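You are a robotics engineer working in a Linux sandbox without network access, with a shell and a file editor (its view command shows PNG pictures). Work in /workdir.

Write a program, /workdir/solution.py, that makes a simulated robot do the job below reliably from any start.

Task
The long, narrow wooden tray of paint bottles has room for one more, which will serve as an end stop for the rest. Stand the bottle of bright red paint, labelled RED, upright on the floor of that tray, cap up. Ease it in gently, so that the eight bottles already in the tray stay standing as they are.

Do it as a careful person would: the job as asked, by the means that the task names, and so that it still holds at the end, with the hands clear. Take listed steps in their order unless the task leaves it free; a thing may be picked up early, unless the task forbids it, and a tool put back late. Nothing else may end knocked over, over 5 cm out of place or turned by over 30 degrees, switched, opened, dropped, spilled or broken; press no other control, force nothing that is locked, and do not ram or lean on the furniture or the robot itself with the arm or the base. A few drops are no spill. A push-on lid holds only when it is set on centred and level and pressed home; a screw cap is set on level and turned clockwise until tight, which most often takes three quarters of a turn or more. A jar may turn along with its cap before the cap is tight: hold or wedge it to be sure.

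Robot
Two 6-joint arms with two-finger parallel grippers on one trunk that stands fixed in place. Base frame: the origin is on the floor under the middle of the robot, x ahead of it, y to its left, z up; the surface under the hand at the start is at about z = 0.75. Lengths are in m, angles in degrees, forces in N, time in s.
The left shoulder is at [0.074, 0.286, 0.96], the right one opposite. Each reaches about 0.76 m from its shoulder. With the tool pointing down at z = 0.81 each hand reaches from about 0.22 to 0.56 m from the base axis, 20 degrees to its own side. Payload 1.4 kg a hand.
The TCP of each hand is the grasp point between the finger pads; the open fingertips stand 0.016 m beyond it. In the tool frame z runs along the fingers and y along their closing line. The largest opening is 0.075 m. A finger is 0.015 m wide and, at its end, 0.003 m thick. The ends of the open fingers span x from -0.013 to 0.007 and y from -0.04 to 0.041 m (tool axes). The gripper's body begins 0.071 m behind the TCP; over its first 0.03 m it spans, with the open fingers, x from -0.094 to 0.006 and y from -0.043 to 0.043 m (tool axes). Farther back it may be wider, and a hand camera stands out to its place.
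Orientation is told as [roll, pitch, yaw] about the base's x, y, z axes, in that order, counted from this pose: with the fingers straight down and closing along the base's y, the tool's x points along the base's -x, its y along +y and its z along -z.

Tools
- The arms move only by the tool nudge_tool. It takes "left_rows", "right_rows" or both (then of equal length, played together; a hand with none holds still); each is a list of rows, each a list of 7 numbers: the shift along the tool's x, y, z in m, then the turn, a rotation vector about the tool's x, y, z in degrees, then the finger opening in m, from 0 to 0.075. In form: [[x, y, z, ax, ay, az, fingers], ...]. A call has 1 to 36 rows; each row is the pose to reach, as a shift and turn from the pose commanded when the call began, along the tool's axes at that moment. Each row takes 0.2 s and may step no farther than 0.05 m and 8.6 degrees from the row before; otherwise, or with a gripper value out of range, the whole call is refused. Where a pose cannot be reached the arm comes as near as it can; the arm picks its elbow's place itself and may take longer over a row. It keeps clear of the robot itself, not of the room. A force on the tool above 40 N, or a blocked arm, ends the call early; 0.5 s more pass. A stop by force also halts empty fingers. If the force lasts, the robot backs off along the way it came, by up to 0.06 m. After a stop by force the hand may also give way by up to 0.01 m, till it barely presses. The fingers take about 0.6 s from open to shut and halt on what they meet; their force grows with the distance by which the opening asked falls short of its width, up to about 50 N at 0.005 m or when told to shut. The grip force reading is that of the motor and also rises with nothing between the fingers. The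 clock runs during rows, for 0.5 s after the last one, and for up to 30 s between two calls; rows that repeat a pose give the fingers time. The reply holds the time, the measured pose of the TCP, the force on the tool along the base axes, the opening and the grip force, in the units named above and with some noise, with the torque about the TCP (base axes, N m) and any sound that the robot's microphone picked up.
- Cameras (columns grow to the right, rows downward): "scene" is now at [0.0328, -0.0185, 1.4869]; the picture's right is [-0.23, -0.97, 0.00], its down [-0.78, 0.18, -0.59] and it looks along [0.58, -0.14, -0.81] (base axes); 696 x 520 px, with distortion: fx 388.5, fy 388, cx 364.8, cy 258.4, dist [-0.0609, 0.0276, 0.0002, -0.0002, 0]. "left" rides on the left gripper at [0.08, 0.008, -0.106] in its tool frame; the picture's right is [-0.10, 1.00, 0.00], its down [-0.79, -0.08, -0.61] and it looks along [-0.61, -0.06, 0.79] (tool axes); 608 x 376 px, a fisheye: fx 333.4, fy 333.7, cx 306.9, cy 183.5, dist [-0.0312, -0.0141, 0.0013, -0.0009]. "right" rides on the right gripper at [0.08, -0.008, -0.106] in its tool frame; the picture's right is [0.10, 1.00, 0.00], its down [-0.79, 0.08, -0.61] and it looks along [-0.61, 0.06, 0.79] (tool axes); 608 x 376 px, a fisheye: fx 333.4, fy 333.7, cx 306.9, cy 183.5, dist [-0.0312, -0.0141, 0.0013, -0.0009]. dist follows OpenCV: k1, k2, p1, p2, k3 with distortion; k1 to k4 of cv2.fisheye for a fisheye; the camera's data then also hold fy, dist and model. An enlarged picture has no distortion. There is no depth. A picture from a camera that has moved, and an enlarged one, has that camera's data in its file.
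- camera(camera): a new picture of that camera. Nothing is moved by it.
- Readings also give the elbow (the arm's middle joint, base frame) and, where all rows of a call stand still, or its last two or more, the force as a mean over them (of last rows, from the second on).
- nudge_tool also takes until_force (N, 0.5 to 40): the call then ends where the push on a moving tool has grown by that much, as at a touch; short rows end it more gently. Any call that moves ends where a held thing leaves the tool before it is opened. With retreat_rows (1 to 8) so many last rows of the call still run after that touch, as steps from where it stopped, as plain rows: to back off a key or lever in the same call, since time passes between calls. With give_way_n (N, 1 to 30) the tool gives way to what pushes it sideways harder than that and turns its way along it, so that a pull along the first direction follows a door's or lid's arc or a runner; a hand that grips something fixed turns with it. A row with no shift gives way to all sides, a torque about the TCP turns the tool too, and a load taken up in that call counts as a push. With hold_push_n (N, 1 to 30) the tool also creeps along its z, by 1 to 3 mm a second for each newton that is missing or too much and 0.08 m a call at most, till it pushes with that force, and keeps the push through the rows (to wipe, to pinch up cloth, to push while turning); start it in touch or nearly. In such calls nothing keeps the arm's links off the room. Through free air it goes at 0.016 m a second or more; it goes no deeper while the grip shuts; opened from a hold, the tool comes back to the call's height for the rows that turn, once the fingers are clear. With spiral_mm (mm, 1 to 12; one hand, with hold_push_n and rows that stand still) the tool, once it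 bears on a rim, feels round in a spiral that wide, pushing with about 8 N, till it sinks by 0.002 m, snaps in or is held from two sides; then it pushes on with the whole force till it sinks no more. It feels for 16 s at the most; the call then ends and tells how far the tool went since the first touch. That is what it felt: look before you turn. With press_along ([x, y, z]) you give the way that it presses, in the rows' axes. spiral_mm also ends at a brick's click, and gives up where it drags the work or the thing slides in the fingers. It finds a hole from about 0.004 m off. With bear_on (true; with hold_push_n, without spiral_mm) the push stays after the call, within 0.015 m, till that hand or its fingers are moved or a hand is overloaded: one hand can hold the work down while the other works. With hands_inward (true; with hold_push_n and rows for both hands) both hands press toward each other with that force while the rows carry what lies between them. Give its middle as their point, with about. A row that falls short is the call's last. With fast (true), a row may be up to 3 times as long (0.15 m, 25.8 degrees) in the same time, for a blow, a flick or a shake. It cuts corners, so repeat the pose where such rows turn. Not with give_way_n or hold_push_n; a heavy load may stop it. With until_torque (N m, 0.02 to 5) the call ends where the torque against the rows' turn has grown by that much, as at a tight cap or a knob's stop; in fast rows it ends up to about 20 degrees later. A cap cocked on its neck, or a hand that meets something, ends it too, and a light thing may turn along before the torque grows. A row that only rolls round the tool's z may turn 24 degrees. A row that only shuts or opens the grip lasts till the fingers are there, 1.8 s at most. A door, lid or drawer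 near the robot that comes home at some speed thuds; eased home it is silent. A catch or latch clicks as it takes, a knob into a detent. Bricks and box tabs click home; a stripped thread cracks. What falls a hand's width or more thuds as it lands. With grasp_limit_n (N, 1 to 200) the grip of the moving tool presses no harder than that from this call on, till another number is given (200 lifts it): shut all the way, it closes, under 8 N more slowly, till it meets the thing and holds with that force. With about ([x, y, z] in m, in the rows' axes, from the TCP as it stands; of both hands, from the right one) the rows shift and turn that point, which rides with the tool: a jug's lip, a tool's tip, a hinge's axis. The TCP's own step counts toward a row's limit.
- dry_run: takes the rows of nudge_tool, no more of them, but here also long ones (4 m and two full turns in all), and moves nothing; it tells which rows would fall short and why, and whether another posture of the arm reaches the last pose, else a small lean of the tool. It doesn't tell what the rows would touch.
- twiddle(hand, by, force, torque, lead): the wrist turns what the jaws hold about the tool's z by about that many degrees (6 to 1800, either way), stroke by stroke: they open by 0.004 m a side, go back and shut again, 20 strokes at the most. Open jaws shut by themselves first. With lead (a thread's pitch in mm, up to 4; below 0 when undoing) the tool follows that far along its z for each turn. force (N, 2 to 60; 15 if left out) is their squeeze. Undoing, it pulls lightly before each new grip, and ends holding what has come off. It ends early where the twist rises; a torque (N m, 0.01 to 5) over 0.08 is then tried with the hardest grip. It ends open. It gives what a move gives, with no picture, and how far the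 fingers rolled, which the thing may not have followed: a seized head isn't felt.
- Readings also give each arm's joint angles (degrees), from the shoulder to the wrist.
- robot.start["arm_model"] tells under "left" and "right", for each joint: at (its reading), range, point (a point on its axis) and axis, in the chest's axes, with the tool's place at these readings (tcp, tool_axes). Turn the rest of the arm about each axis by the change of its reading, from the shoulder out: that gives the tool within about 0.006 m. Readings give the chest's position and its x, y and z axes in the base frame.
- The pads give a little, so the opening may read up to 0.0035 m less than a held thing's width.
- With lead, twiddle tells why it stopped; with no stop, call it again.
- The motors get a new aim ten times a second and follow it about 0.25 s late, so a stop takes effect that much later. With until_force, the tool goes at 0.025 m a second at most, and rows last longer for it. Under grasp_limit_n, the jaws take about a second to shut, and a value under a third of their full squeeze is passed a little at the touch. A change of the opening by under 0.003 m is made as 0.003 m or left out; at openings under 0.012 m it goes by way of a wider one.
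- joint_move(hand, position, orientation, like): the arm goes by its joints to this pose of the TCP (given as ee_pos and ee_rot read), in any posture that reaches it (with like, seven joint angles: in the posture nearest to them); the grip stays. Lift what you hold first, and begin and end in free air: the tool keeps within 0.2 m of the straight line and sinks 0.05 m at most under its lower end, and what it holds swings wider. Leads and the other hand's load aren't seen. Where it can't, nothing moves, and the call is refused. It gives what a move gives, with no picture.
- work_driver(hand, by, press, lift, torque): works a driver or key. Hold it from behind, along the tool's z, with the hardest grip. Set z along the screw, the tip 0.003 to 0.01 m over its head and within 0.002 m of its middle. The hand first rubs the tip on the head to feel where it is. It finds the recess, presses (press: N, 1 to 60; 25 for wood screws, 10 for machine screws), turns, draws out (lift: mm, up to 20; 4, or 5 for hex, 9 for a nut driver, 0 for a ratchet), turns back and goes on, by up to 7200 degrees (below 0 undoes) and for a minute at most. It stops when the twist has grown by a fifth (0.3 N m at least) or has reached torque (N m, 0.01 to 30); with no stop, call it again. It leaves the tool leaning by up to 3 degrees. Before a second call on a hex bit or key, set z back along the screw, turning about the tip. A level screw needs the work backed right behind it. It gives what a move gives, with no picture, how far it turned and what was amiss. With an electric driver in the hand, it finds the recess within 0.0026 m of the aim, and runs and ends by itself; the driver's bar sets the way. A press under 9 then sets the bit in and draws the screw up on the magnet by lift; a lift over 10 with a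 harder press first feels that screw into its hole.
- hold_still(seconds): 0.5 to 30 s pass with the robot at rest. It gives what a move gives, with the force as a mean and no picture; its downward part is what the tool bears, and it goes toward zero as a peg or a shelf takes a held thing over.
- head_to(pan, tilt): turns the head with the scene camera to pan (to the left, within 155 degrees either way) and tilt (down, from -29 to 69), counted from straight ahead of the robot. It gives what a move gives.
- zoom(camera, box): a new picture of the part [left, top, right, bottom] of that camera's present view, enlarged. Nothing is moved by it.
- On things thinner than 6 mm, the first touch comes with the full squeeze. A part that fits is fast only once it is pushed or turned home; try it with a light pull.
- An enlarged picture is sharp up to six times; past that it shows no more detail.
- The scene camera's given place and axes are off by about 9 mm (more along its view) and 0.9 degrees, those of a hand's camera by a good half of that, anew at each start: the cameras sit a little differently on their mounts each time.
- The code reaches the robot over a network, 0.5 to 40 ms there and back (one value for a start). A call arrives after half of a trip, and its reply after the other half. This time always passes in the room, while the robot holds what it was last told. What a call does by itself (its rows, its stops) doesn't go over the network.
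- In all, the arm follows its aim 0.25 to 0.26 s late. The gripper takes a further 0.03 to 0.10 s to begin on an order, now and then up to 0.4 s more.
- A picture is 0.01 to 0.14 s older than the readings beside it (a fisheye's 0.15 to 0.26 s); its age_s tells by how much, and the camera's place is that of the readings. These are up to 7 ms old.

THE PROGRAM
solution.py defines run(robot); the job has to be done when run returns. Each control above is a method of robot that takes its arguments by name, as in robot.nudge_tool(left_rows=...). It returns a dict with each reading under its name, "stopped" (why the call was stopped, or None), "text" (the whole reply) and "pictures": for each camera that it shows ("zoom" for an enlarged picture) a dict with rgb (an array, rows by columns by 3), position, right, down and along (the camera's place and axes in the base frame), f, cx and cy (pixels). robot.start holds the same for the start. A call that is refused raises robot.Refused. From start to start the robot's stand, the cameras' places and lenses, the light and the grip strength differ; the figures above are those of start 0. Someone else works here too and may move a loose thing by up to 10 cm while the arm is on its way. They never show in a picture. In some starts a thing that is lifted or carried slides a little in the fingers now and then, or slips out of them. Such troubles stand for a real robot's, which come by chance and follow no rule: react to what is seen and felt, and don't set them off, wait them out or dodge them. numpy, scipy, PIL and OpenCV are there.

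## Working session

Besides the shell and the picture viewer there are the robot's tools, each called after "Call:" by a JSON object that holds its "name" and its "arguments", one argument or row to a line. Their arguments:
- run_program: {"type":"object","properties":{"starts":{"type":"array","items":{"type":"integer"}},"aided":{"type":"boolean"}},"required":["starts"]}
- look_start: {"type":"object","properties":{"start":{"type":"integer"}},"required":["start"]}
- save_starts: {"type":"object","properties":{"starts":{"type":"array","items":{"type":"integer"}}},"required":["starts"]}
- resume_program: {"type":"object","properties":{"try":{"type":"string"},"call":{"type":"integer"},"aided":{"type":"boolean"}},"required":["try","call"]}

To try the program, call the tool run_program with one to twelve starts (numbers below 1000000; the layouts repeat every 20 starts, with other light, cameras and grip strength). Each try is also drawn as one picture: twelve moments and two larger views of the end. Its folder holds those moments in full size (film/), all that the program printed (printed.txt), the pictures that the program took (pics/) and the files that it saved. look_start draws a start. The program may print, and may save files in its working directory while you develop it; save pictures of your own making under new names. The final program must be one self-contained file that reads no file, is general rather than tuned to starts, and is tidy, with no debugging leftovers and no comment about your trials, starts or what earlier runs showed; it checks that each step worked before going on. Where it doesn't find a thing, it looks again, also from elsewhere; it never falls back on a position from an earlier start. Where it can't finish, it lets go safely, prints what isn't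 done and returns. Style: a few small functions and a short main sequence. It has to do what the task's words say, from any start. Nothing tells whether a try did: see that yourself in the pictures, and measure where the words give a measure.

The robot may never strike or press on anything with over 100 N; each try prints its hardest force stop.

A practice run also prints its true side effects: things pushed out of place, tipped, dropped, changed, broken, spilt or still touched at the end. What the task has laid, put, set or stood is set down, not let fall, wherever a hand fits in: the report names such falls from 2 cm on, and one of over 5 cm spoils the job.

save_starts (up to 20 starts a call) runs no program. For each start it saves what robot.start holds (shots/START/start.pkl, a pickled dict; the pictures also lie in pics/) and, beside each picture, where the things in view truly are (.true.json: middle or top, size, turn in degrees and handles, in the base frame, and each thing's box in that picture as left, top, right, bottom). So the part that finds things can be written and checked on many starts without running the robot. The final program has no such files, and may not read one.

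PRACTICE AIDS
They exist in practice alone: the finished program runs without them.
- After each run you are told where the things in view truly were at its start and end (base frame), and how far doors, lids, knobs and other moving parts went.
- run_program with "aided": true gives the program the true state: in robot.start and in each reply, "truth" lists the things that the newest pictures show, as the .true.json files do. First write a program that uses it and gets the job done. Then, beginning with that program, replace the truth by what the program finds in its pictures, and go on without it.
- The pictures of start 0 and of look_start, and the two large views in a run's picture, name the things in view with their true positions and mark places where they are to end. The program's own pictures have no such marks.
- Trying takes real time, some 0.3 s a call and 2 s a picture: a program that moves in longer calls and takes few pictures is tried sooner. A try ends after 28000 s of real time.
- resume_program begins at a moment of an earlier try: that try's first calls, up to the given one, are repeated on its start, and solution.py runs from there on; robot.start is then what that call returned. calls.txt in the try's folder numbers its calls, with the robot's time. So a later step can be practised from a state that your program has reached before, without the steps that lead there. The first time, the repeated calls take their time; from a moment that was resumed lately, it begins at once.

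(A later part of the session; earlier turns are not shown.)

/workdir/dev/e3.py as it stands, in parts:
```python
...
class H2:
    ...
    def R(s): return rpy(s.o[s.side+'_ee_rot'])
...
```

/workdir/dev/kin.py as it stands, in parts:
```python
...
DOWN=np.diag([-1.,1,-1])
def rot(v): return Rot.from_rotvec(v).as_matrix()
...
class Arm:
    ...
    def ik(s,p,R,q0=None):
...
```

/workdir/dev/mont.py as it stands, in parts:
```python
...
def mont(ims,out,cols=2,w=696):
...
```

Call:
{"name": "run_program", "arguments": {
  "starts": [1,3,4,5,6,7,8,9],
  "aided": true
}}

```text
start 1: the program ran to its end; ended at 49 s after 69 calls; force stops 0; side effects: none; picture: runs/005_start1/film.png
truly, at the start (base frame, m): red paint bottle middle [0.476, -0.324, 0.793], turned 111.0 degrees; bottle tray top [0.53, 0.247, 0.754], turned -135.0 degrees; brown paint flip lid middle [0.451, 0.169, 0.849], turned to -0.0 degrees (shut 0.0, open 150.0); brown paint bottle cap middle [0.451, 0.168, 0.836], turned -135.0 degrees; black paint flip lid middle [0.48, 0.198, 0.849], turned to -0.0 degrees (shut 0.0, open 150.0); black paint bottle cap middle [0.48, 0.197, 0.836], turned -135.0 degrees; brown paint bottle middle [0.451, 0.168, 0.797], turned -135.0 degrees; white paint flip lid middle [0.509, 0.227, 0.849], turned to -0.0 degrees (shut 0.0, open 150.0); white paint bottle cap middle [0.509, 0.226, 0.836], turned -135.0 degrees; black paint bottle middle [0.48, 0.197, 0.797], turned -135.0 degrees; white paint bottle middle [0.509, 0.226, 0.797], turned -135.0 degrees; pink paint flip lid middle [0.538, 0.256, 0.849], turned to -0.0 degrees (shut 0.0, open 150.0); pink paint bottle cap middle [0.538, 0.255, 0.836], turned -135.0 degrees; pink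 paint bottle middle [0.538, 0.255, 0.797], turned -135.0 degrees; purple paint flip lid middle [0.567, 0.285, 0.849], turned to -0.0 degrees (shut 0.0, open 150.0); bottle tray middle [0.53, 0.247, 0.763], turned -135.0 degrees
truly, at the end (base frame, m): red paint bottle middle [0.421, 0.138, 0.797], turned 164.0 degrees; bottle tray top [0.53, 0.247, 0.754], turned -135.0 degrees; rubber stamp middle [0.226, -0.693, 0.913], turned -125.0 degrees; rose window painting middle [0.379, -0.424, 0.758], turned -138.0 degrees; mount-board title card middle [0.124, -0.76, 0.881], turned -139.0 degrees; yellow paint flip lid middle [0.55, -0.396, 0.845], turned to -0.0 degrees (shut 0.0, open 150.0); orange-tipped pen middle [0.434, -0.317, 0.755], turned 126.0 degrees; short dotting tool middle [0.496, -0.526, 0.754], turned -17.0 degrees; orange-tipped pen cap middle [0.467, -0.362, 0.755], turned 125.0 degrees; yellow paint bottle cap middle [0.55, -0.397, 0.832], turned -178.0 degrees; ink pad lid middle [0.215, -0.823, 0.894], turned to -0.0 degrees (shut 0.0, open 175.0); ink pad middle [0.216, -0.824, 0.886], turned -135.0 degrees; yellow paint bottle middle [0.55, -0.397, 0.793], turned -178.0 degrees; card drawer middle [0.179, -0.767, 0.771], slid to 0.0 (shut 0.0, open 0.24); teal paint flip lid middle [0.571, -0.33, 0.845], turned to -0.0 degrees (shut 0.0, open 150.0); teal paint bottle cap middle [0.572, -0.33, 0.832], turned 143.0 degrees
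truly, parts that move: brown paint flip lid turns from 0 (shut) to 150 (open) degrees: -0 at the start, -0 to -0 on the way, -0 at the end; black paint flip lid turns from 0 (shut) to 150 (open) degrees: -0 at the start, -0 to -0 on the way, -0 at the end; white paint flip lid turns from 0 (shut) to 150 (open) degrees: -0 at the start, -0 to -0 on the way, -0 at the end; pink paint flip lid turns from 0 (shut) to 150 (open) degrees: -0 at the start, -0 to -0 on the way, -0 at the end; purple paint flip lid turns from 0 (shut) to 150 (open) degrees: -0 at the start, -0 to -0 on the way, -0 at the end; red paint flip lid turns from 0 (shut) to 150 (open) degrees: -0 at the start, -0 to -0 on the way, -0 at the end; teal paint flip lid turns from 0 (shut) to 150 (open) degrees: -0 at the start, -0 to -0 on the way, -0 at the end; yellow paint flip lid turns from 0 (shut) to 150 (open) degrees: -0 at the start, -0 to -0 on the way, -0 at the end

start 3: the program ran to its end; ended at 50 s after 68 calls; force stops 0; side effects: none; picture: runs/005_start3/film.png
truly, at the start (base frame, m): red paint bottle middle [0.44, -0.359, 0.793], turned 111.0 degrees; bottle tray top [0.495, 0.212, 0.754], turned -135.0 degrees; brown paint flip lid middle [0.416, 0.133, 0.849], turned to -0.0 degrees (shut 0.0, open 150.0); red paint flip lid middle [0.441, -0.359, 0.845], turned to -0.0 degrees (shut 0.0, open 150.0); brown paint bottle cap middle [0.416, 0.133, 0.836], turned -135.0 degrees; red paint bottle cap middle [0.44, -0.359, 0.832], turned 111.0 degrees; black paint flip lid middle [0.445, 0.162, 0.849], turned to -0.0 degrees (shut 0.0, open 150.0); black paint bottle cap middle [0.445, 0.162, 0.836], turned -135.0 degrees; brown paint bottle middle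 [0.416, 0.133, 0.797], turned -135.0 degrees; orange-tipped pen middle [0.407, -0.349, 0.755], turned 119.0 degrees; teal paint flip lid middle [0.536, -0.365, 0.845], turned to -0.0 degrees (shut 0.0, open 150.0); black paint bottle middle [0.445, 0.162, 0.797], turned -135.0 degrees; white paint flip lid middle [0.474, 0.191, 0.849], turned to -0.0 degrees (shut 0.0, open 150.0); teal paint bottle cap middle [0.536, -0.365, 0.832], turned 143.0 degrees; white paint bottle cap middle [0.474, 0.191, 0.836], turned -135.0 degrees; butterfly painting middle [0.484, -0.205, 0.758], turned -135.0 degrees
truly, at the end (base frame, m): red paint bottle middle [0.385, 0.102, 0.797], turned 170.0 degrees; rose window painting middle [0.344, -0.459, 0.758], turned -138.0 degrees; rubber stamp middle [0.191, -0.728, 0.913], turned -125.0 degrees; yellow paint flip lid middle [0.515, -0.432, 0.845], turned to -0.0 degrees (shut 0.0, open 150.0); yellow paint bottle cap middle [0.515, -0.432, 0.832], turned -178.0 degrees; orange-tipped pen cap middle [0.436, -0.397, 0.755], turned 119.0 degrees; orange-tipped pen middle [0.407, -0.349, 0.755], turned 119.0 degrees; short dotting tool middle [0.461, -0.561, 0.754], turned -17.0 degrees; teal paint flip lid middle [0.536, -0.365, 0.845], turned to -0.0 degrees (shut 0.0, open 150.0); yellow paint bottle middle [0.515, -0.432, 0.793], turned -178.0 degrees; teal paint bottle cap middle [0.536, -0.365, 0.832], turned 143.0 degrees; teal paint bottle middle [0.536, -0.365, 0.793], turned 143.0 degrees; mount-board title card middle [0.088, -0.795, 0.881], turned -139.0 degrees; red-tipped pen middle [0.54, -0.513, 0.755], turned 143.0 degrees; ink pad lid middle [0.18, -0.859, 0.894], turned to -0.0 degrees (shut 0.0, open 175.0);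 ink pad middle [0.18, -0.859, 0.886], turned -135.0 degrees
truly, parts that move: brown paint flip lid turns from 0 (shut) to 150 (open) degrees: -0 at the start, -0 to -0 on the way, -0 at the end; red paint flip lid turns from 0 (shut) to 150 (open) degrees: -0 at the start, -0 to -0 on the way, -0 at the end; black paint flip lid turns from 0 (shut) to 150 (open) degrees: -0 at the start, -0 to -0 on the way, -0 at the end; teal paint flip lid turns from 0 (shut) to 150 (open) degrees: -0 at the start, -0 to -0 on the way, -0 at the end; white paint flip lid turns from 0 (shut) to 150 (open) degrees: -0 at the start, -0 to -0 on the way, -0 at the end; yellow paint flip lid turns from 0 (shut) to 150 (open) degrees: -0 at the start, -0 to -0 on the way, -0 at the end; pink paint flip lid turns from 0 (shut) to 150 (open) degrees: -0 at the start, -0 to -0 on the way, -0 at the end; card drawer slides from 0 (shut) to 240 (open) mm: 0 at the start, 0 to 0 on the way, 0 at the end

start 4: the program ran to its end; ended at 49 s after 69 calls; force stops 0; side effects: none; picture: runs/005_start4/film.png
truly, at the start (base frame, m): red paint bottle middle [0.476, -0.324, 0.793], turned 111.0 degrees; bottle tray top [0.53, 0.247, 0.754], turned -135.0 degrees; brown paint flip lid middle [0.451, 0.169, 0.849], turned to -0.0 degrees (shut 0.0, open 150.0); brown paint bottle cap middle [0.451, 0.168, 0.836], turned -135.0 degrees; black paint flip lid middle [0.48, 0.198, 0.849], turned to -0.0 degrees (shut 0.0, open 150.0); black paint bottle cap middle [0.48, 0.197, 0.836], turned -135.0 degrees; brown paint bottle middle [0.451, 0.168, 0.797], turned -135.0 degrees; white paint flip lid middle [0.509, 0.227, 0.849], turned to -0.0 degrees (shut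 0.0, open 150.0); black paint bottle middle [0.48, 0.197, 0.797], turned -135.0 degrees; white paint bottle cap middle [0.509, 0.226, 0.836], turned -135.0 degrees; white paint bottle middle [0.509, 0.226, 0.797], turned -135.0 degrees; pink paint flip lid middle [0.538, 0.256, 0.849], turned to -0.0 degrees (shut 0.0, open 150.0); pink paint bottle cap middle [0.538, 0.255, 0.836], turned -135.0 degrees; rubber stamp middle [0.226, -0.693, 0.913], turned -125.0 degrees; pink paint bottle middle [0.538, 0.255, 0.797], turned -135.0 degrees; purple paint flip lid middle [0.567, 0.285, 0.849], turned to -0.0 degrees (shut 0.0, open 150.0)
truly, at the end (base frame, m): red paint bottle middle [0.42, 0.138, 0.797], turned 164.0 degrees; rubber stamp middle [0.226, -0.693, 0.913], turned -125.0 degrees; rose window painting middle [0.379, -0.424, 0.758], turned -138.0 degrees; mount-board title card middle [0.124, -0.76, 0.881], turned -139.0 degrees; orange-tipped pen middle [0.431, -0.319, 0.755], turned 121.0 degrees; yellow paint flip lid middle [0.55, -0.396, 0.845], turned to -0.0 degrees (shut 0.0, open 150.0); orange-tipped pen cap middle [0.466, -0.362, 0.755], turned 120.0 degrees; short dotting tool middle [0.496, -0.526, 0.754], turned -17.0 degrees; yellow paint bottle cap middle [0.55, -0.397, 0.832], turned -178.0 degrees; ink pad lid middle [0.215, -0.823, 0.894], turned to -0.0 degrees (shut 0.0, open 175.0); ink pad middle [0.216, -0.824, 0.886], turned -135.0 degrees; yellow paint bottle middle [0.55, -0.397, 0.793], turned -178.0 degrees; teal paint flip lid middle [0.571, -0.33, 0.845], turned to -0.0 degrees (shut 0.0, open 150.0); card drawer middle [0.179, -0.767, 0.771], slid to 0.0 (shut 0.0, open 0.24); teal paint bottle cap middle [0.572, -0.33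, 0.832], turned 143.0 degrees; red-tipped pen middle [0.575, -0.477, 0.755], turned 143.0 degrees
truly, parts that move: brown paint flip lid turns from 0 (shut) to 150 (open) degrees: -0 at the start, -0 to -0 on the way, -0 at the end; black paint flip lid turns from 0 (shut) to 150 (open) degrees: -0 at the start, -0 to -0 on the way, -0 at the end; white paint flip lid turns from 0 (shut) to 150 (open) degrees: -0 at the start, -0 to -0 on the way, -0 at the end; pink paint flip lid turns from 0 (shut) to 150 (open) degrees: -0 at the start, -0 to -0 on the way, -0 at the end; purple paint flip lid turns from 0 (shut) to 150 (open) degrees: -0 at the start, -0 to -0 on the way, -0 at the end; red paint flip lid turns from 0 (shut) to 150 (open) degrees: -0 at the start, -0 to -0 on the way, -0 at the end; yellow paint flip lid turns from 0 (shut) to 150 (open) degrees: -0 at the start, -0 to -0 on the way, -0 at the end; ink pad lid turns from 0 (shut) to 175 (open) degrees: -0 at the start, -0 to -0 on the way, -0 at the end

start 5: the program ran to its end; ended at 48 s after 67 calls; force stops 0; side effects: none; picture: runs/005_start5/film.png
truly, at the start (base frame, m): red paint bottle middle [0.476, -0.253, 0.793], turned 111.0 degrees; bottle tray top [0.53, 0.318, 0.754], turned -135.0 degrees; rubber stamp middle [0.226, -0.622, 0.913], turned -125.0 degrees; brown paint flip lid middle [0.451, 0.239, 0.849], turned to -0.0 degrees (shut 0.0, open 150.0); brown paint bottle cap middle [0.451, 0.239, 0.836], turned -135.0 degrees; black paint flip lid middle [0.48, 0.268, 0.849], turned to -0.0 degrees (shut 0.0, open 150.0); brown paint bottle middle [0.451, 0.239, 0.797], turned -135.0 degrees; black paint bottle cap middle [0.48, 0.268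, 0.836], turned -135.0 degrees; rose window painting middle [0.379, -0.353, 0.758], turned -138.0 degrees; black paint bottle middle [0.48, 0.268, 0.797], turned -135.0 degrees; white paint flip lid middle [0.509, 0.297, 0.849], turned to -0.0 degrees (shut 0.0, open 150.0); mount-board title card middle [0.124, -0.689, 0.881], turned -139.0 degrees; white paint bottle cap middle [0.509, 0.297, 0.836], turned -135.0 degrees; short dotting tool middle [0.496, -0.455, 0.754], turned -17.0 degrees; ink pad lid middle [0.215, -0.753, 0.894], turned to -0.0 degrees (shut 0.0, open 175.0); ink pad middle [0.216, -0.753, 0.886], turned -135.0 degrees
truly, at the end (base frame, m): red paint bottle middle [0.422, 0.208, 0.797], turned 164.0 degrees; rubber stamp middle [0.226, -0.622, 0.913], turned -125.0 degrees; mount-board title card middle [0.124, -0.689, 0.881], turned -139.0 degrees; ink pad lid middle [0.215, -0.753, 0.894], turned to -0.0 degrees (shut 0.0, open 175.0); ink pad middle [0.216, -0.753, 0.886], turned -135.0 degrees; rose window painting middle [0.379, -0.353, 0.758], turned -138.0 degrees; card drawer middle [0.179, -0.697, 0.771], slid to 0.0 (shut 0.0, open 0.24); short dotting tool middle [0.496, -0.455, 0.754], turned -17.0 degrees; black paint flip lid middle [0.48, 0.268, 0.849], turned to -0.0 degrees (shut 0.0, open 150.0); brown paint flip lid middle [0.451, 0.239, 0.849], turned to -0.0 degrees (shut 0.0, open 150.0); white paint flip lid middle [0.509, 0.297, 0.849], turned to -0.0 degrees (shut 0.0, open 150.0); black paint bottle cap middle [0.48, 0.268, 0.836], turned -135.0 degrees; brown paint bottle cap middle [0.451, 0.239, 0.836], turned -135.0 degrees; red paint flip lid middle [0.422, 0.209, 0.849], turned to -0.0 degrees (shut 0.0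, open 150.0); white paint bottle cap middle [0.509, 0.297, 0.836], turned -135.0 degrees; red paint bottle cap middle [0.422, 0.208, 0.836], turned 164.0 degrees
truly, parts that move: brown paint flip lid turns from 0 (shut) to 150 (open) degrees: -0 at the start, -0 to -0 on the way, -0 at the end; black paint flip lid turns from 0 (shut) to 150 (open) degrees: -0 at the start, -0 to -0 on the way, -0 at the end; white paint flip lid turns from 0 (shut) to 150 (open) degrees: -0 at the start, -0 to -0 on the way, -0 at the end; ink pad lid turns from 0 (shut) to 175 (open) degrees: -0 at the start, -0 to -0 on the way, -0 at the end; red paint flip lid turns from 0 (shut) to 150 (open) degrees: -0 at the start, -0 to -0 on the way, -0 at the end; card drawer slides from 0 (shut) to 240 (open) mm: 0 at the start, 0 to 0 on the way, 0 at the end; yellow paint flip lid turns from 0 (shut) to 150 (open) degrees: -0 at the start, -0 to -0 on the way, -0 at the end; teal paint flip lid turns from 0 (shut) to 150 (open) degrees: -0 at the start, -0 to -0 on the way, -0 at the end

start 6: the program ran to its end; ended at 47 s after 68 calls; force stops 0; side effects: none; picture: runs/005_start6/film.png
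truly, at the start (base frame, m): red paint bottle middle [0.44, -0.359, 0.793], turned 111.0 degrees; bottle tray top [0.495, 0.212, 0.754], turned -135.0 degrees; brown paint flip lid middle [0.416, 0.133, 0.849], turned to -0.0 degrees (shut 0.0, open 150.0); brown paint bottle cap middle [0.416, 0.133, 0.836], turned -135.0 degrees; black paint flip lid middle [0.445, 0.162, 0.849], turned to -0.0 degrees (shut 0.0, open 150.0); black paint bottle cap middle [0.445, 0.162, 0.836], turned -135.0 degrees; brown paint bottle middle [0.416, 0.133, 0.797], turned -135.0 degrees; white paint flip lid middle [0.474, 0.191, 0.849], turned to -0.0 degrees (shut 0.0, open 150.0); white paint bottle cap middle [0.474, 0.191, 0.836], turned -135.0 degrees; black paint bottle middle [0.445, 0.162, 0.797], turned -135.0 degrees; white paint bottle middle [0.474, 0.191, 0.797], turned -135.0 degrees; pink paint flip lid middle [0.502, 0.22, 0.849], turned to -0.0 degrees (shut 0.0, open 150.0); pink paint bottle cap middle [0.503, 0.22, 0.836], turned -135.0 degrees; rubber stamp middle [0.191, -0.728, 0.913], turned -125.0 degrees; pink paint bottle middle [0.503, 0.22, 0.797], turned -135.0 degrees; rose window painting middle [0.344, -0.459, 0.758], turned -138.0 degrees
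truly, at the end (base frame, m): red paint bottle middle [0.386, 0.104, 0.797], turned 170.0 degrees; rose window painting middle [0.344, -0.459, 0.758], turned -138.0 degrees; rubber stamp middle [0.191, -0.728, 0.913], turned -125.0 degrees; yellow paint flip lid middle [0.515, -0.432, 0.845], turned to -0.0 degrees (shut 0.0, open 150.0); yellow paint bottle cap middle [0.515, -0.432, 0.832], turned -178.0 degrees; orange-tipped pen middle [0.404, -0.35, 0.755], turned 121.0 degrees; orange-tipped pen cap middle [0.434, -0.397, 0.755], turned 120.0 degrees; short dotting tool middle [0.461, -0.561, 0.754], turned -17.0 degrees; teal paint flip lid middle [0.536, -0.365, 0.845], turned to -0.0 degrees (shut 0.0, open 150.0); yellow paint bottle middle [0.515, -0.432, 0.793], turned -178.0 degrees; teal paint bottle cap middle [0.536, -0.365, 0.832], turned 143.0 degrees; mount-board title card middle [0.088, -0.795, 0.881], turned -139.0 degrees; teal paint bottle middle [0.536, -0.365, 0.793], turned 143.0 degrees; red-tipped pen middle [0.54, -0.513, 0.755], turned 143.0 degrees; ink pad lid middle [0.18, -0.859, 0.894], turned to -0.0 degrees (shut 0.0, open 175.0); ink pad middle [0.18, -0.859, 0.886], turned -135.0 degrees
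truly, parts that move: brown paint flip lid turns from 0 (shut) to 150 (open) degrees: -0 at the start, -0 to -0 on the way, -0 at the end; black paint flip lid turns from 0 (shut) to 150 (open) degrees: -0 at the start, -0 to -0 on the way, -0 at the end; white paint flip lid turns from 0 (shut) to 150 (open) degrees: -0 at the start, -0 to -0 on the way, -0 at the end; pink paint flip lid turns from 0 (shut) to 150 (open) degrees: -0 at the start, -0 to -0 on the way, -0 at the end; purple paint flip lid turns from 0 (shut) to 150 (open) degrees: -0 at the start, -0 to -0 on the way, -0 at the end; red paint flip lid turns from 0 (shut) to 150 (open) degrees: -0 at the start, -0 to -0 on the way, -0 at the end; yellow paint flip lid turns from 0 (shut) to 150 (open) degrees: -0 at the start, -0 to -0 on the way, -0 at the end; teal paint flip lid turns from 0 (shut) to 150 (open) degrees: -0 at the start, -0 to -0 on the way, -0 at the end

start 7: the program ran to its end; ended at 49 s after 69 calls; force stops 0; side effects: none; picture: runs/005_start7/film.png
truly, at the start (base frame, m): red paint bottle middle [0.476, -0.324, 0.793], turned 111.0 degrees; bottle tray top [0.53, 0.247, 0.754], turned -135.0 degrees; rubber stamp middle [0.226, -0.693, 0.913], turned -125.0 degrees; rose window painting middle [0.379, -0.424, 0.758], turned -138.0 degrees; brown paint flip lid middle [0.451, 0.169, 0.849], turned to -0.0 degrees (shut 0.0, open 150.0); short dotting tool middle [0.496, -0.526, 0.754], turned -17.0 degrees; brown paint bottle cap middle [0.451, 0.168, 0.836], turned -135.0 degrees; brown paint bottle middle [0.451, 0.168, 0.797], turned -135.0 degrees; red paint flip lid middle [0.476, -0.324, 0.845], turned to -0.0 degrees (shut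 0.0, open 150.0); mount-board title card middle [0.124, -0.76, 0.881], turned -139.0 degrees; red paint bottle cap middle [0.476, -0.324, 0.832], turned 111.0 degrees; yellow paint flip lid middle [0.55, -0.396, 0.845], turned to -0.0 degrees (shut 0.0, open 150.0); yellow paint bottle cap middle [0.55, -0.397, 0.832], turned -178.0 degrees; orange-tipped pen cap middle [0.471, -0.361, 0.755], turned 119.0 degrees; ink pad lid middle [0.215, -0.823, 0.894], turned to -0.0 degrees (shut 0.0, open 175.0); ink pad middle [0.216, -0.824, 0.886], turned -135.0 degrees
truly, at the end (base frame, m): red paint bottle middle [0.417, 0.135, 0.797], turned 163.0 degrees; rubber stamp middle [0.226, -0.693, 0.913], turned -125.0 degrees; rose window painting middle [0.379, -0.424, 0.758], turned -138.0 degrees; mount-board title card middle [0.124, -0.76, 0.881], turned -139.0 degrees; yellow paint flip lid middle [0.55, -0.396, 0.845], turned to -0.0 degrees (shut 0.0, open 150.0); short dotting tool middle [0.496, -0.526, 0.754], turned -17.0 degrees; yellow paint bottle cap middle [0.55, -0.397, 0.832], turned -178.0 degrees; orange-tipped pen middle [0.435, -0.317, 0.755], turned 122.0 degrees; orange-tipped pen cap middle [0.468, -0.362, 0.755], turned 121.0 degrees; ink pad lid middle [0.215, -0.823, 0.894], turned to -0.0 degrees (shut 0.0, open 175.0); ink pad middle [0.216, -0.824, 0.886], turned -135.0 degrees; yellow paint bottle middle [0.55, -0.397, 0.793], turned -178.0 degrees; teal paint flip lid middle [0.571, -0.33, 0.845], turned to -0.0 degrees (shut 0.0, open 150.0); card drawer middle [0.179, -0.767, 0.771], slid to 0.0 (shut 0.0, open 0.24); teal paint bottle cap middle [0.572, -0.33, 0.832], turned 143.0 degrees; white paint flip lid middle [0.509, 0.227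, 0.849], turned to -0.0 degrees (shut 0.0, open 150.0)
truly, parts that move: brown paint flip lid turns from 0 (shut) to 150 (open) degrees: -0 at the start, -0 to -0 on the way, -0 at the end; red paint flip lid turns from 0 (shut) to 150 (open) degrees: -0 at the start, -0 to -0 on the way, -0 at the end; yellow paint flip lid turns from 0 (shut) to 150 (open) degrees: -0 at the start, -0 to -0 on the way, -0 at the end; ink pad lid turns from 0 (shut) to 175 (open) degrees: -0 at the start, -0 to -0 on the way, -0 at the end; card drawer slides from 0 (shut) to 240 (open) mm: 0 at the start, 0 to 0 on the way, 0 at the end; teal paint flip lid turns from 0 (shut) to 150 (open) degrees: -0 at the start, -0 to -0 on the way, -0 at the end; black paint flip lid turns from 0 (shut) to 150 (open) degrees: -0 at the start, -0 to -0 on the way, -0 at the end; white paint flip lid turns from 0 (shut) to 150 (open) degrees: -0 at the start, -0 to -0 on the way, -0 at the end

start 8: the program ran to its end; ended at 48 s after 69 calls; force stops 0; side effects: none; picture: runs/005_start8/film.png
truly, at the start (base frame, m): red paint bottle middle [0.476, -0.253, 0.793], turned 111.0 degrees; bottle tray top [0.53, 0.318, 0.754], turned -135.0 degrees; rubber stamp middle [0.226, -0.622, 0.913], turned -125.0 degrees; brown paint flip lid middle [0.451, 0.239, 0.849], turned to -0.0 degrees (shut 0.0, open 150.0); brown paint bottle cap middle [0.451, 0.239, 0.836], turned -135.0 degrees; black paint flip lid middle [0.48, 0.268, 0.849], turned to -0.0 degrees (shut 0.0, open 150.0); brown paint bottle middle [0.451, 0.239, 0.797], turned -135.0 degrees; black paint bottle cap middle [0.48, 0.268, 0.836], turned -135.0 degrees; rose window painting middle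 [0.379, -0.353, 0.758], turned -138.0 degrees; mount-board title card middle [0.124, -0.689, 0.881], turned -139.0 degrees; black paint bottle middle [0.48, 0.268, 0.797], turned -135.0 degrees; white paint flip lid middle [0.509, 0.297, 0.849], turned to -0.0 degrees (shut 0.0, open 150.0); white paint bottle cap middle [0.509, 0.297, 0.836], turned -135.0 degrees; ink pad lid middle [0.215, -0.753, 0.894], turned to -0.0 degrees (shut 0.0, open 175.0); ink pad middle [0.216, -0.753, 0.886], turned -135.0 degrees; short dotting tool middle [0.496, -0.455, 0.754], turned -17.0 degrees
truly, at the end (base frame, m): red paint bottle middle [0.418, 0.207, 0.797], turned 160.0 degrees; rubber stamp middle [0.226, -0.622, 0.913], turned -125.0 degrees; mount-board title card middle [0.124, -0.689, 0.881], turned -139.0 degrees; ink pad lid middle [0.215, -0.753, 0.894], turned to -0.0 degrees (shut 0.0, open 175.0); ink pad middle [0.216, -0.753, 0.886], turned -135.0 degrees; rose window painting middle [0.379, -0.353, 0.758], turned -138.0 degrees; card drawer middle [0.179, -0.697, 0.771], slid to 0.0 (shut 0.0, open 0.24); short dotting tool middle [0.496, -0.455, 0.754], turned -17.0 degrees; black paint flip lid middle [0.48, 0.268, 0.849], turned to -0.0 degrees (shut 0.0, open 150.0); brown paint flip lid middle [0.451, 0.239, 0.849], turned to -0.0 degrees (shut 0.0, open 150.0); white paint flip lid middle [0.509, 0.297, 0.849], turned to -0.0 degrees (shut 0.0, open 150.0); black paint bottle cap middle [0.48, 0.268, 0.836], turned -135.0 degrees; brown paint bottle cap middle [0.451, 0.239, 0.836], turned -135.0 degrees; red paint flip lid middle [0.418, 0.207, 0.849], turned to -0.0 degrees (shut 0.0, open 150.0); yellow paint flip lid middle [0.55, -0.326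, 0.845], turned to -0.0 degrees (shut 0.0, open 150.0); white paint bottle cap middle [0.509, 0.297, 0.836], turned -135.0 degrees
truly, parts that move: brown paint flip lid turns from 0 (shut) to 150 (open) degrees: -0 at the start, -0 to -0 on the way, -0 at the end; black paint flip lid turns from 0 (shut) to 150 (open) degrees: -0 at the start, -0 to -0 on the way, -0 at the end; white paint flip lid turns from 0 (shut) to 150 (open) degrees: -0 at the start, -0 to -0 on the way, -0 at the end; ink pad lid turns from 0 (shut) to 175 (open) degrees: -0 at the start, -0 to -0 on the way, -0 at the end; red paint flip lid turns from 0 (shut) to 150 (open) degrees: -0 at the start, -0 to -0 on the way, -0 at the end; card drawer slides from 0 (shut) to 240 (open) mm: 0 at the start, 0 to 0 on the way, 0 at the end; yellow paint flip lid turns from 0 (shut) to 150 (open) degrees: -0 at the start, -0 to -0 on the way, -0 at the end; teal paint flip lid turns from 0 (shut) to 150 (open) degrees: -0 at the start, -0 to -0 on the way, -0 at the end

start 9: the program ran to its end; ended at 47 s after 68 calls; force stops 0; side effects: none; picture: runs/005_start9/film.png
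truly, at the start (base frame, m): red paint bottle middle [0.44, -0.359, 0.793], turned 111.0 degrees; bottle tray top [0.495, 0.212, 0.754], turned -135.0 degrees; brown paint flip lid middle [0.416, 0.133, 0.849], turned to -0.0 degrees (shut 0.0, open 150.0); brown paint bottle cap middle [0.416, 0.133, 0.836], turned -135.0 degrees; black paint flip lid middle [0.445, 0.162, 0.849], turned to -0.0 degrees (shut 0.0, open 150.0); brown paint bottle middle [0.416, 0.133, 0.797], turned -135.0 degrees; black paint bottle cap middle [0.445, 0.162, 0.836], turned -135.0 degrees; black paint bottle middle [0.445, 0.162, 0.797], turned -135.0 degrees; white paint flip lid middle [0.474, 0.191, 0.849], turned to -0.0 degrees (shut 0.0, open 150.0); white paint bottle cap middle [0.474, 0.191, 0.836], turned -135.0 degrees; rose window painting middle [0.344, -0.459, 0.758], turned -138.0 degrees; white paint bottle middle [0.474, 0.191, 0.797], turned -135.0 degrees; rubber stamp middle [0.191, -0.728, 0.913], turned -125.0 degrees; pink paint flip lid middle [0.502, 0.22, 0.849], turned to -0.0 degrees (shut 0.0, open 150.0); pink paint bottle cap middle [0.503, 0.22, 0.836], turned -135.0 degrees; red paint flip lid middle [0.441, -0.359, 0.845], turned to -0.0 degrees (shut 0.0, open 150.0)
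truly, at the end (base frame, m): red paint bottle middle [0.387, 0.103, 0.797], turned 170.0 degrees; bottle tray top [0.495, 0.212, 0.754], turned -135.0 degrees; rose window painting middle [0.344, -0.459, 0.758], turned -138.0 degrees; rubber stamp middle [0.191, -0.728, 0.913], turned -125.0 degrees; yellow paint flip lid middle [0.515, -0.432, 0.845], turned to -0.0 degrees (shut 0.0, open 150.0); yellow paint bottle cap middle [0.515, -0.432, 0.832], turned -178.0 degrees; orange-tipped pen middle [0.404, -0.35, 0.755], turned 118.0 degrees; orange-tipped pen cap middle [0.434, -0.397, 0.755], turned 118.0 degrees; short dotting tool middle [0.461, -0.561, 0.754], turned -17.0 degrees; teal paint flip lid middle [0.536, -0.365, 0.845], turned to -0.0 degrees (shut 0.0, open 150.0); yellow paint bottle middle [0.515, -0.432, 0.793], turned -178.0 degrees; teal paint bottle cap middle [0.536, -0.365, 0.832], turned 143.0 degrees; teal paint bottle middle [0.536, -0.365, 0.793], turned 143.0 degrees; red-tipped pen middle [0.54, -0.513, 0.755], turned 143.0 degrees; mount-board title card middle [0.088, -0.795, 0.881], turned -139.0 degrees; ink pad lid middle [0.18, -0.859, 0.894], turned to -0.0 degrees (shut 0.0, open 175.0)
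truly, parts that move: brown paint flip lid turns from 0 (shut) to 150 (open) degrees: -0 at the start, -0 to -0 on the way, -0 at the end; black paint flip lid turns from 0 (shut) to 150 (open) degrees: -0 at the start, -0 to -0 on the way, -0 at the end; white paint flip lid turns from 0 (shut) to 150 (open) degrees: -0 at the start, -0 to -0 on the way, -0 at the end; pink paint flip lid turns from 0 (shut) to 150 (open) degrees: -0 at the start, -0 to -0 on the way, -0 at the end; red paint flip lid turns from 0 (shut) to 150 (open) degrees: -0 at the start, -0 to -0 on the way, -0 at the end; yellow paint flip lid turns from 0 (shut) to 150 (open) degrees: -0 at the start, -0 to -0 on the way, -0 at the end; teal paint flip lid turns from 0 (shut) to 150 (open) degrees: -0 at the start, -0 to -0 on the way, -0 at the end; card drawer slides from 0 (shut) to 240 (open) mm: 0 at the start, 0 to 0 on the way, 0 at the end
```

```bash
cd /workdir; cat > dev/slip.py <<'E'
import sys,re
for d in sys.argv[1:]:
    L=open(d+'/dbg.txt').read().split('\n'); o=[]
    for a,b in zip(L,L[1:]):
        m=re.search(r"t ([\d.]+) .* gap ([\d.]+) ([\d.]+) (.*)",a)
        if m and b.startswith('   red') and float(m[2])<.04:
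            z=b.split('rel')[1].strip(' []').split()[-1]; tilt=b.split(']')[1].split()[0]
            o.append(f"{z}/{tilt}"+('' if float(m[3])>30 else '!F'+m[3])+('' if m[4]=='None []' else m[4]))
    print(d,' '.join(o))
E
python3 dev/slip.py runs/005*; tail -22 runs/005_start5/dbg.txt | cut -c1-140
```

```text
runs/005_start1 -11.5/0 -12.4/2 -12.6/1 -11.7/2 -11.3/1 -12.1/1 -11.8/1 -13.2/1 -12.9/1 -13.9/1 -14./1 -14.3/1 -15.6/1 -16.2/1 -16.5/1 -15.7/1 -16./1 -16.3/1 -16.3/1 -16.1/1 -16.2/1
runs/005_start3 -11.4/1 -12.1/2 -12./1 -11.5/1 -11.8/1 -11.9/1 -12.7/1 -13./1 -13.5/1 -14.4/1 -14.3/1 -15.8/1 -15.6/1 -16.6/1 -17.5/1 -16.5/1 -16.9/1 -16.7/1 -17.5/1 -17.1/1 -16.7/0
runs/005_start4 -13.3/0 -14.4/2 -13.7/1 -13.7/1 -14.1/1 -14.3/1 -14.1/1 -15.2/1 -14.7/1 -15.8/1 -16.2/1 -16.7/1 -16.6/1 -17.8/1 -17.9/1 -17.7/1 -17.9/1 -17.3/1 -17.5/1 -17.6/1 -17.5/1
runs/005_start5 -13.1/1 -13.2/1 -43.4/4 -43.1/5 -43.6/4 -43.9/4 -45./4 -44.7/5 -44.9/4 -45.9/4 -46.4/4 -46.9/4 -47.9/4 -47.6/4 -47.9/4 -48.5/4 -47.3/4 -47.2/4 -47.3/4 -47.3/5 -47.1/5
runs/005_start6 -13.5/0 -13.5/2 -13.3/1 -13.7/1 -13.2/1 -12.8/1 -13.6/1 -13.7/1 -14.4/1 -15.5/2 -15./2 -16.2/2 -16.7/2 -17./2 -17.3/2 -17.5/2 -18./2 -17.9/2 -17.9/2 -17.6/2 -17.4/1
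runs/005_start7 -13.5/0 -14.3/2 -14.4/1 -13.8/0 -14.4/0 -14.1/0 -14.4/0 -14.9/0 -15.3/1 -14.5/0 -14.9/0 -15.1/1 -15.2/0 -16.1/1 -16.4/0 -15.1/0 -15.4/0 -15.6/0 -15.1/0 -15.4/0 -15.5/1
runs/005_start8 -12.6/1 -12.8/2 -12.8/1 -13.5/1 -13.2/1 -13.5/1 -14.6/1 -15.4/1 -16.2/1 -16.1/1 -17./1 -17.8/1 -19.1/1 -19.4/2 -20.7/2 -19.3/1 -19.3/1 -19.3/1 -19.6/1 -18.7/1 -19.4/1
runs/005_start9 -11.5/0 -11.9/1 -11.7/0 -11.7/0 -12.2/1 -11.7/1 -12.7/1 -13./1 -13.8/1 -14./1 -14.7/1 -15.8/1 -17.8/2 -18.1/2 -17.5/2 -17.4/2 -17.7/2 -18.1/2 -18.2/2 -18.3/2 -18.1/2
   red [0.415, 0.204, 0.833] 4 164.0 rel [  0.5   5.3 -47.6]
right t 33.1 cmd [0.4145 0.1977 0.8776] err [0.1 1.3 3.3] [0.1 0.  0.1] F [-0.8, -1.6, 0.7] gap 0.0262 53.8 None []
   red [0.415, 0.204, 0.833] 4 164.0 rel [  0.4   5.  -47.9]
right t 34.2 cmd [0.4146 0.198  0.8549] err [0.2 1.  2.6] [ 0.3 -0.1  0.1] F [3.9, 5.3, 0.7] gap 0.0262 53.8 None []
   red [0.415, 0.204, 0.809] 4 164.0 rel [  0.2   5.  -48.5]
right t 35.2 cmd [0.4148 0.199  0.8535] err [-0.8 -0.3 -0.2] [-0.  -0.1 -0.1] F [0.4, -0.6, 1.6] gap 0.0262 53.5 None []
   red [0.415, 0.204, 0.806] 4 164.0 rel [  1.    5.3 -47.3]
right t 36.1 cmd [0.414  0.1987 0.8493] err [ 0.1 -0.3 -1.1] [-0.1  0.2  0.1] F [-0.9, -2.8, 1.4] gap 0.0262 53.9 None []
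   red [0.415, 0.203, 0.801] 4 164.0 rel [  0.9   4.6 -47.2]
right t 37.1 cmd [0.4141 0.1984 0.8442] err [0.  0.  1.1] [ 0.1 -0.1  0. ] F [-0.3, -3.0, 1.0] gap 0.0262 53.9 None []
   red [0.415, 0.204, 0.798] 4 164.0 rel [  0.9   5.6 -47.3]
right t 38.0 cmd [0.4141 0.1984 0.8413] err [1.8 2.5 4. ] [ 0.6 -0.4 -0. ] F [-0.9, -0.5, 2.1] gap 0.0262 54.3 None []
   red [0.417, 0.207, 0.798] 5 164.0 rel [  1.1   6.1 -47.3]
right t 39.0 cmd [0.4159 0.2009 0.8413] err [0.9 2.1 3.8] [ 0.6 -0.5 -0.1] F [0.3, 0.7, 3.3] gap 0.0262 54.2 None []
   red [0.419, 0.209, 0.798] 5 164.0 rel [  2.2   6.  -47.1]
right t 40.4 cmd [0.4168 0.203  0.8451] err [ 0.  -0.4 -2.3] [-0.2  0.2  0. ] F [-0.9, -0.5, 1.8] gap 0.0603 0.1 None []
   red [0.422, 0.208, 0.797] 0 164.0 rel [  5.2   5.4 -45.8]
right t 42.0 cmd [0.3821 0.1537 0.8828] err [ -0.8  -2.6 -17.8] [-1.6  1.2  0.2] F [-1.8, -1.7, -1.2] gap 0.0603 0.1 None []
   red [0.422, 0.208, 0.797] 0 164.0 rel [ 40.7  56.9 -68. ]
right t 43.1 cmd [0.3581 0.1185 0.945 ] err [1.1 2.7 4.8] [ 0.9 -0.7  0.2] F [2.8, 3.8, -0.2] gap 0.0603 0.1 None []
right t 48.1 cmd [ 0.25 -0.47  1.02] err [-4.2  1.   4.6] [-0.  -0.4 -0.2] F [-5.0, 4.3, -4.2] gap 0.0603 0.1 None []
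   red [0.422, 0.208, 0.797] 0 164.0 rel [ 176.2  677.  -227.6]
```

```bash
cd /workdir; cat > dev/lag.py <<'E'
import sys,pickle
for f in ('kin','cam'): exec(open(f'/workdir/dev/{f}.py').read())
np.set_printoptions(precision=1,suppress=True,linewidth=170,formatter={'float':lambda x:f'{x:6.1f}'})
L=pickle.load(open(sys.argv[1]+'/log.pkl','rb')); s=L[0][2]; A=Arm(s,'right')
p=np.array(s['right_ee_pos']);R=DOWN.copy(); k6=[0,1,3,4,5,6]; q0=np.array(s['right_joint angles'])[k6]
for n,k,o in L[1:]:
    if n=='nudge_tool' and 'right_rows' in k:
        r=k['right_rows'][-1]; p=p+R@r[:3]; R=R@rot(np.radians(r[3:6]))
        q=np.array(o['right_joint angles'])[k6]; qc,e=A.ik(p,R,q)
        print('dq',q-q0,'lag',qc-q); q0=q
E
python3 dev/lag.py runs/005_start8 | sed -n 3,32p
```

```text
dq [  48.5   -8.9   17.3  -28.8   -0.1   12.8] lag [  -0.2   -0.2   -0.1    0.2   -0.7   -0.2]
dq [  -1.8   -8.4   36.6  -49.8    0.2   -2.1] lag [  -0.3   -0.7    0.2    0.3   -1.0   -0.2]
dq [  -0.3   18.1   -0.8  -17.5   -0.5   -0.6] lag [  -0.0   -0.3    0.3   -0.2   -0.8    0.2]
dq [   0.1   16.0  -11.9   -3.6    0.1    0.0] lag [   0.1   -0.1   -0.4   -0.1   -0.8    0.4]
dq [   0.0    0.1   -0.9   -0.2    0.0   -0.1] lag [   0.1   -0.1   -0.4    0.3   -0.9    0.5]
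dq [   0.0    0.1    0.0    0.3    0.0    0.0] lag [   0.1   -0.2   -0.3    0.4   -0.9    0.6]
dq [   0.0    0.1   -0.3    0.3    0.0    0.1] lag [   0.0   -0.3   -0.0    0.1   -0.9    0.5]
dq [  -0.1   -4.1   -1.6    7.1   -0.2   -0.1] lag [  -0.0   -1.5   -0.6    0.7   -0.9    0.8]
dq [   5.0    0.1   -2.1    0.4   -0.2   -0.1] lag [   0.3   -0.3   -0.5   -0.5   -0.8    0.6]
dq [   5.6    3.6   -3.8    0.4   -0.2    0.2] lag [   0.2   -0.4   -0.8   -0.1   -0.5    0.4]
dq [   4.4    3.1   -5.9    2.4    0.1   -0.2] lag [   0.2   -0.5   -0.7    0.5   -0.4    0.3]
dq [   4.0    3.5   -6.2    3.2   -0.2   -0.3] lag [   0.3   -0.4   -1.0    0.7   -0.4    0.3]
dq [   3.8    4.3   -8.2    4.2    0.0   -0.1] lag [   0.2   -0.5   -0.7    0.2   -0.4    0.3]
dq [   3.2    4.5   -8.3    3.5   -0.1    0.0] lag [   0.3   -0.4   -1.0    0.3   -0.5    0.2]
dq [   3.8    2.7   -5.3    2.5    0.1   -0.1] lag [   0.1   -0.5   -0.8    0.3   -0.6    0.2]
dq [   3.1    3.3   -6.3    3.3   -0.4   -0.1] lag [   0.1   -0.7   -0.6    0.1   -0.5    0.2]
dq [   3.1    3.4   -6.9    3.2    0.1    0.0] lag [   0.1   -0.4   -0.9    0.3   -0.6    0.1]
dq [   2.7    5.0   -9.9    5.1   -0.3   -0.2] lag [   0.4   -0.2   -1.2    0.2   -0.4    0.2]
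dq [   4.3    1.1   -1.7    0.2    0.1    0.1] lag [   0.3   -0.3   -1.4    0.8   -0.2    0.2]
dq [   3.7    1.7   -3.4    2.2    0.1   -0.1] lag [   0.4   -0.5   -0.9    0.3   -0.2    0.2]
dq [   0.0    0.2    0.1   -0.1   -0.1   -0.2] lag [   0.4   -0.7   -0.4   -0.4   -0.2    0.3]
dq [   0.1    1.1    2.3   -4.1    0.1    0.1] lag [   0.3   -0.5    0.4   -0.9   -0.3    0.4]
dq [   0.0    0.4    0.2   -0.5    0.0    0.0] lag [   0.3   -0.6    0.5   -1.1   -0.3    0.4]
dq [   0.0    0.4    0.2   -0.7    0.0    0.0] lag [   0.3   -0.7    0.6   -1.0   -0.3    0.4]
dq [   0.1    0.2    0.6   -0.8    0.1    0.0] lag [   0.2   -0.5    0.3   -0.8   -0.4    0.4]
dq [   0.0    0.3    0.3   -0.7   -0.1    0.0] lag [   0.2   -0.5    0.3   -0.8   -0.3    0.4]
dq [   0.0    0.2   -0.1   -0.6    0.0    0.0] lag [   0.2   -0.3    0.6   -0.8   -0.2    0.4]
dq [  -0.1    0.0    0.5   -0.9    0.0    0.1] lag [   0.3   -0.3    0.1    0.1   -0.2    0.3]
dq [  -0.1  -15.8   22.3   -5.0   -0.2   -0.2] lag [   0.4   -2.0    0.4    0.0   -0.1    0.5]
dq [  -0.2  -14.7    4.5    9.0   -0.2   -0.2] lag [   0.5   -1.8    0.3    1.1    0.1    0.6]
```

```bash
cd /workdir; cat > dev/data.py <<'E'
import pickle,glob,numpy as np
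def load(d):
    L=pickle.load(open(d+'/log.pkl','rb')); T={}; out=[]; last=L[0][2]
    for n,k,o in L:
        if 'right_ee_pos' in o: last=o
        for t in o.get('truth',[]): T[t['name']]=t
        if n!='start':
            for c,p in o.get('pictures',{}).items():
                out.append(dict(cam=k.get('camera'),kind=c,pic=p,T=dict(T),o=last))
    return out
E
python3 - <<'E'
import sys; sys.path.insert(0,'dev')
from data import *; from mont import mont
ims=[]
for s in (1,3,4,5,6,7,8,9):
    D=load(f'runs/005_start{s}')
    i=[k for k,d in enumerate(D) if d['cam']=='right' and d['kind']=='zoom'][0]
    print(D[i-1]['pic']['rgb'].shape,D[i-1]['pic']['f'],D[0]['pic']['f'],D[0]['pic']['rgb'].shape)
    ims.append(D[i-1]['pic']['rgb'][:280,200:,::-1])
    if s==1: ex=D[i]['pic']['rgb'][...,::-1]
mont(ims+[ex[:420]],'/tmp/a.png',3,520)
E
```

```text
(376, 608, 3) 333.4 372.8 (520, 696, 3)
(376, 608, 3) 333.4 346.7 (520, 696, 3)
(376, 608, 3) 333.4 371.7 (520, 696, 3)
(376, 608, 3) 333.4 381.4 (520, 696, 3)
(376, 608, 3) 333.4 335.3 (520, 696, 3)
(376, 608, 3) 333.4 362.3 (520, 696, 3)
(376, 608, 3) 333.4 302.1 (520, 696, 3)
(376, 608, 3) 333.4 350.5 (520, 696, 3)
```

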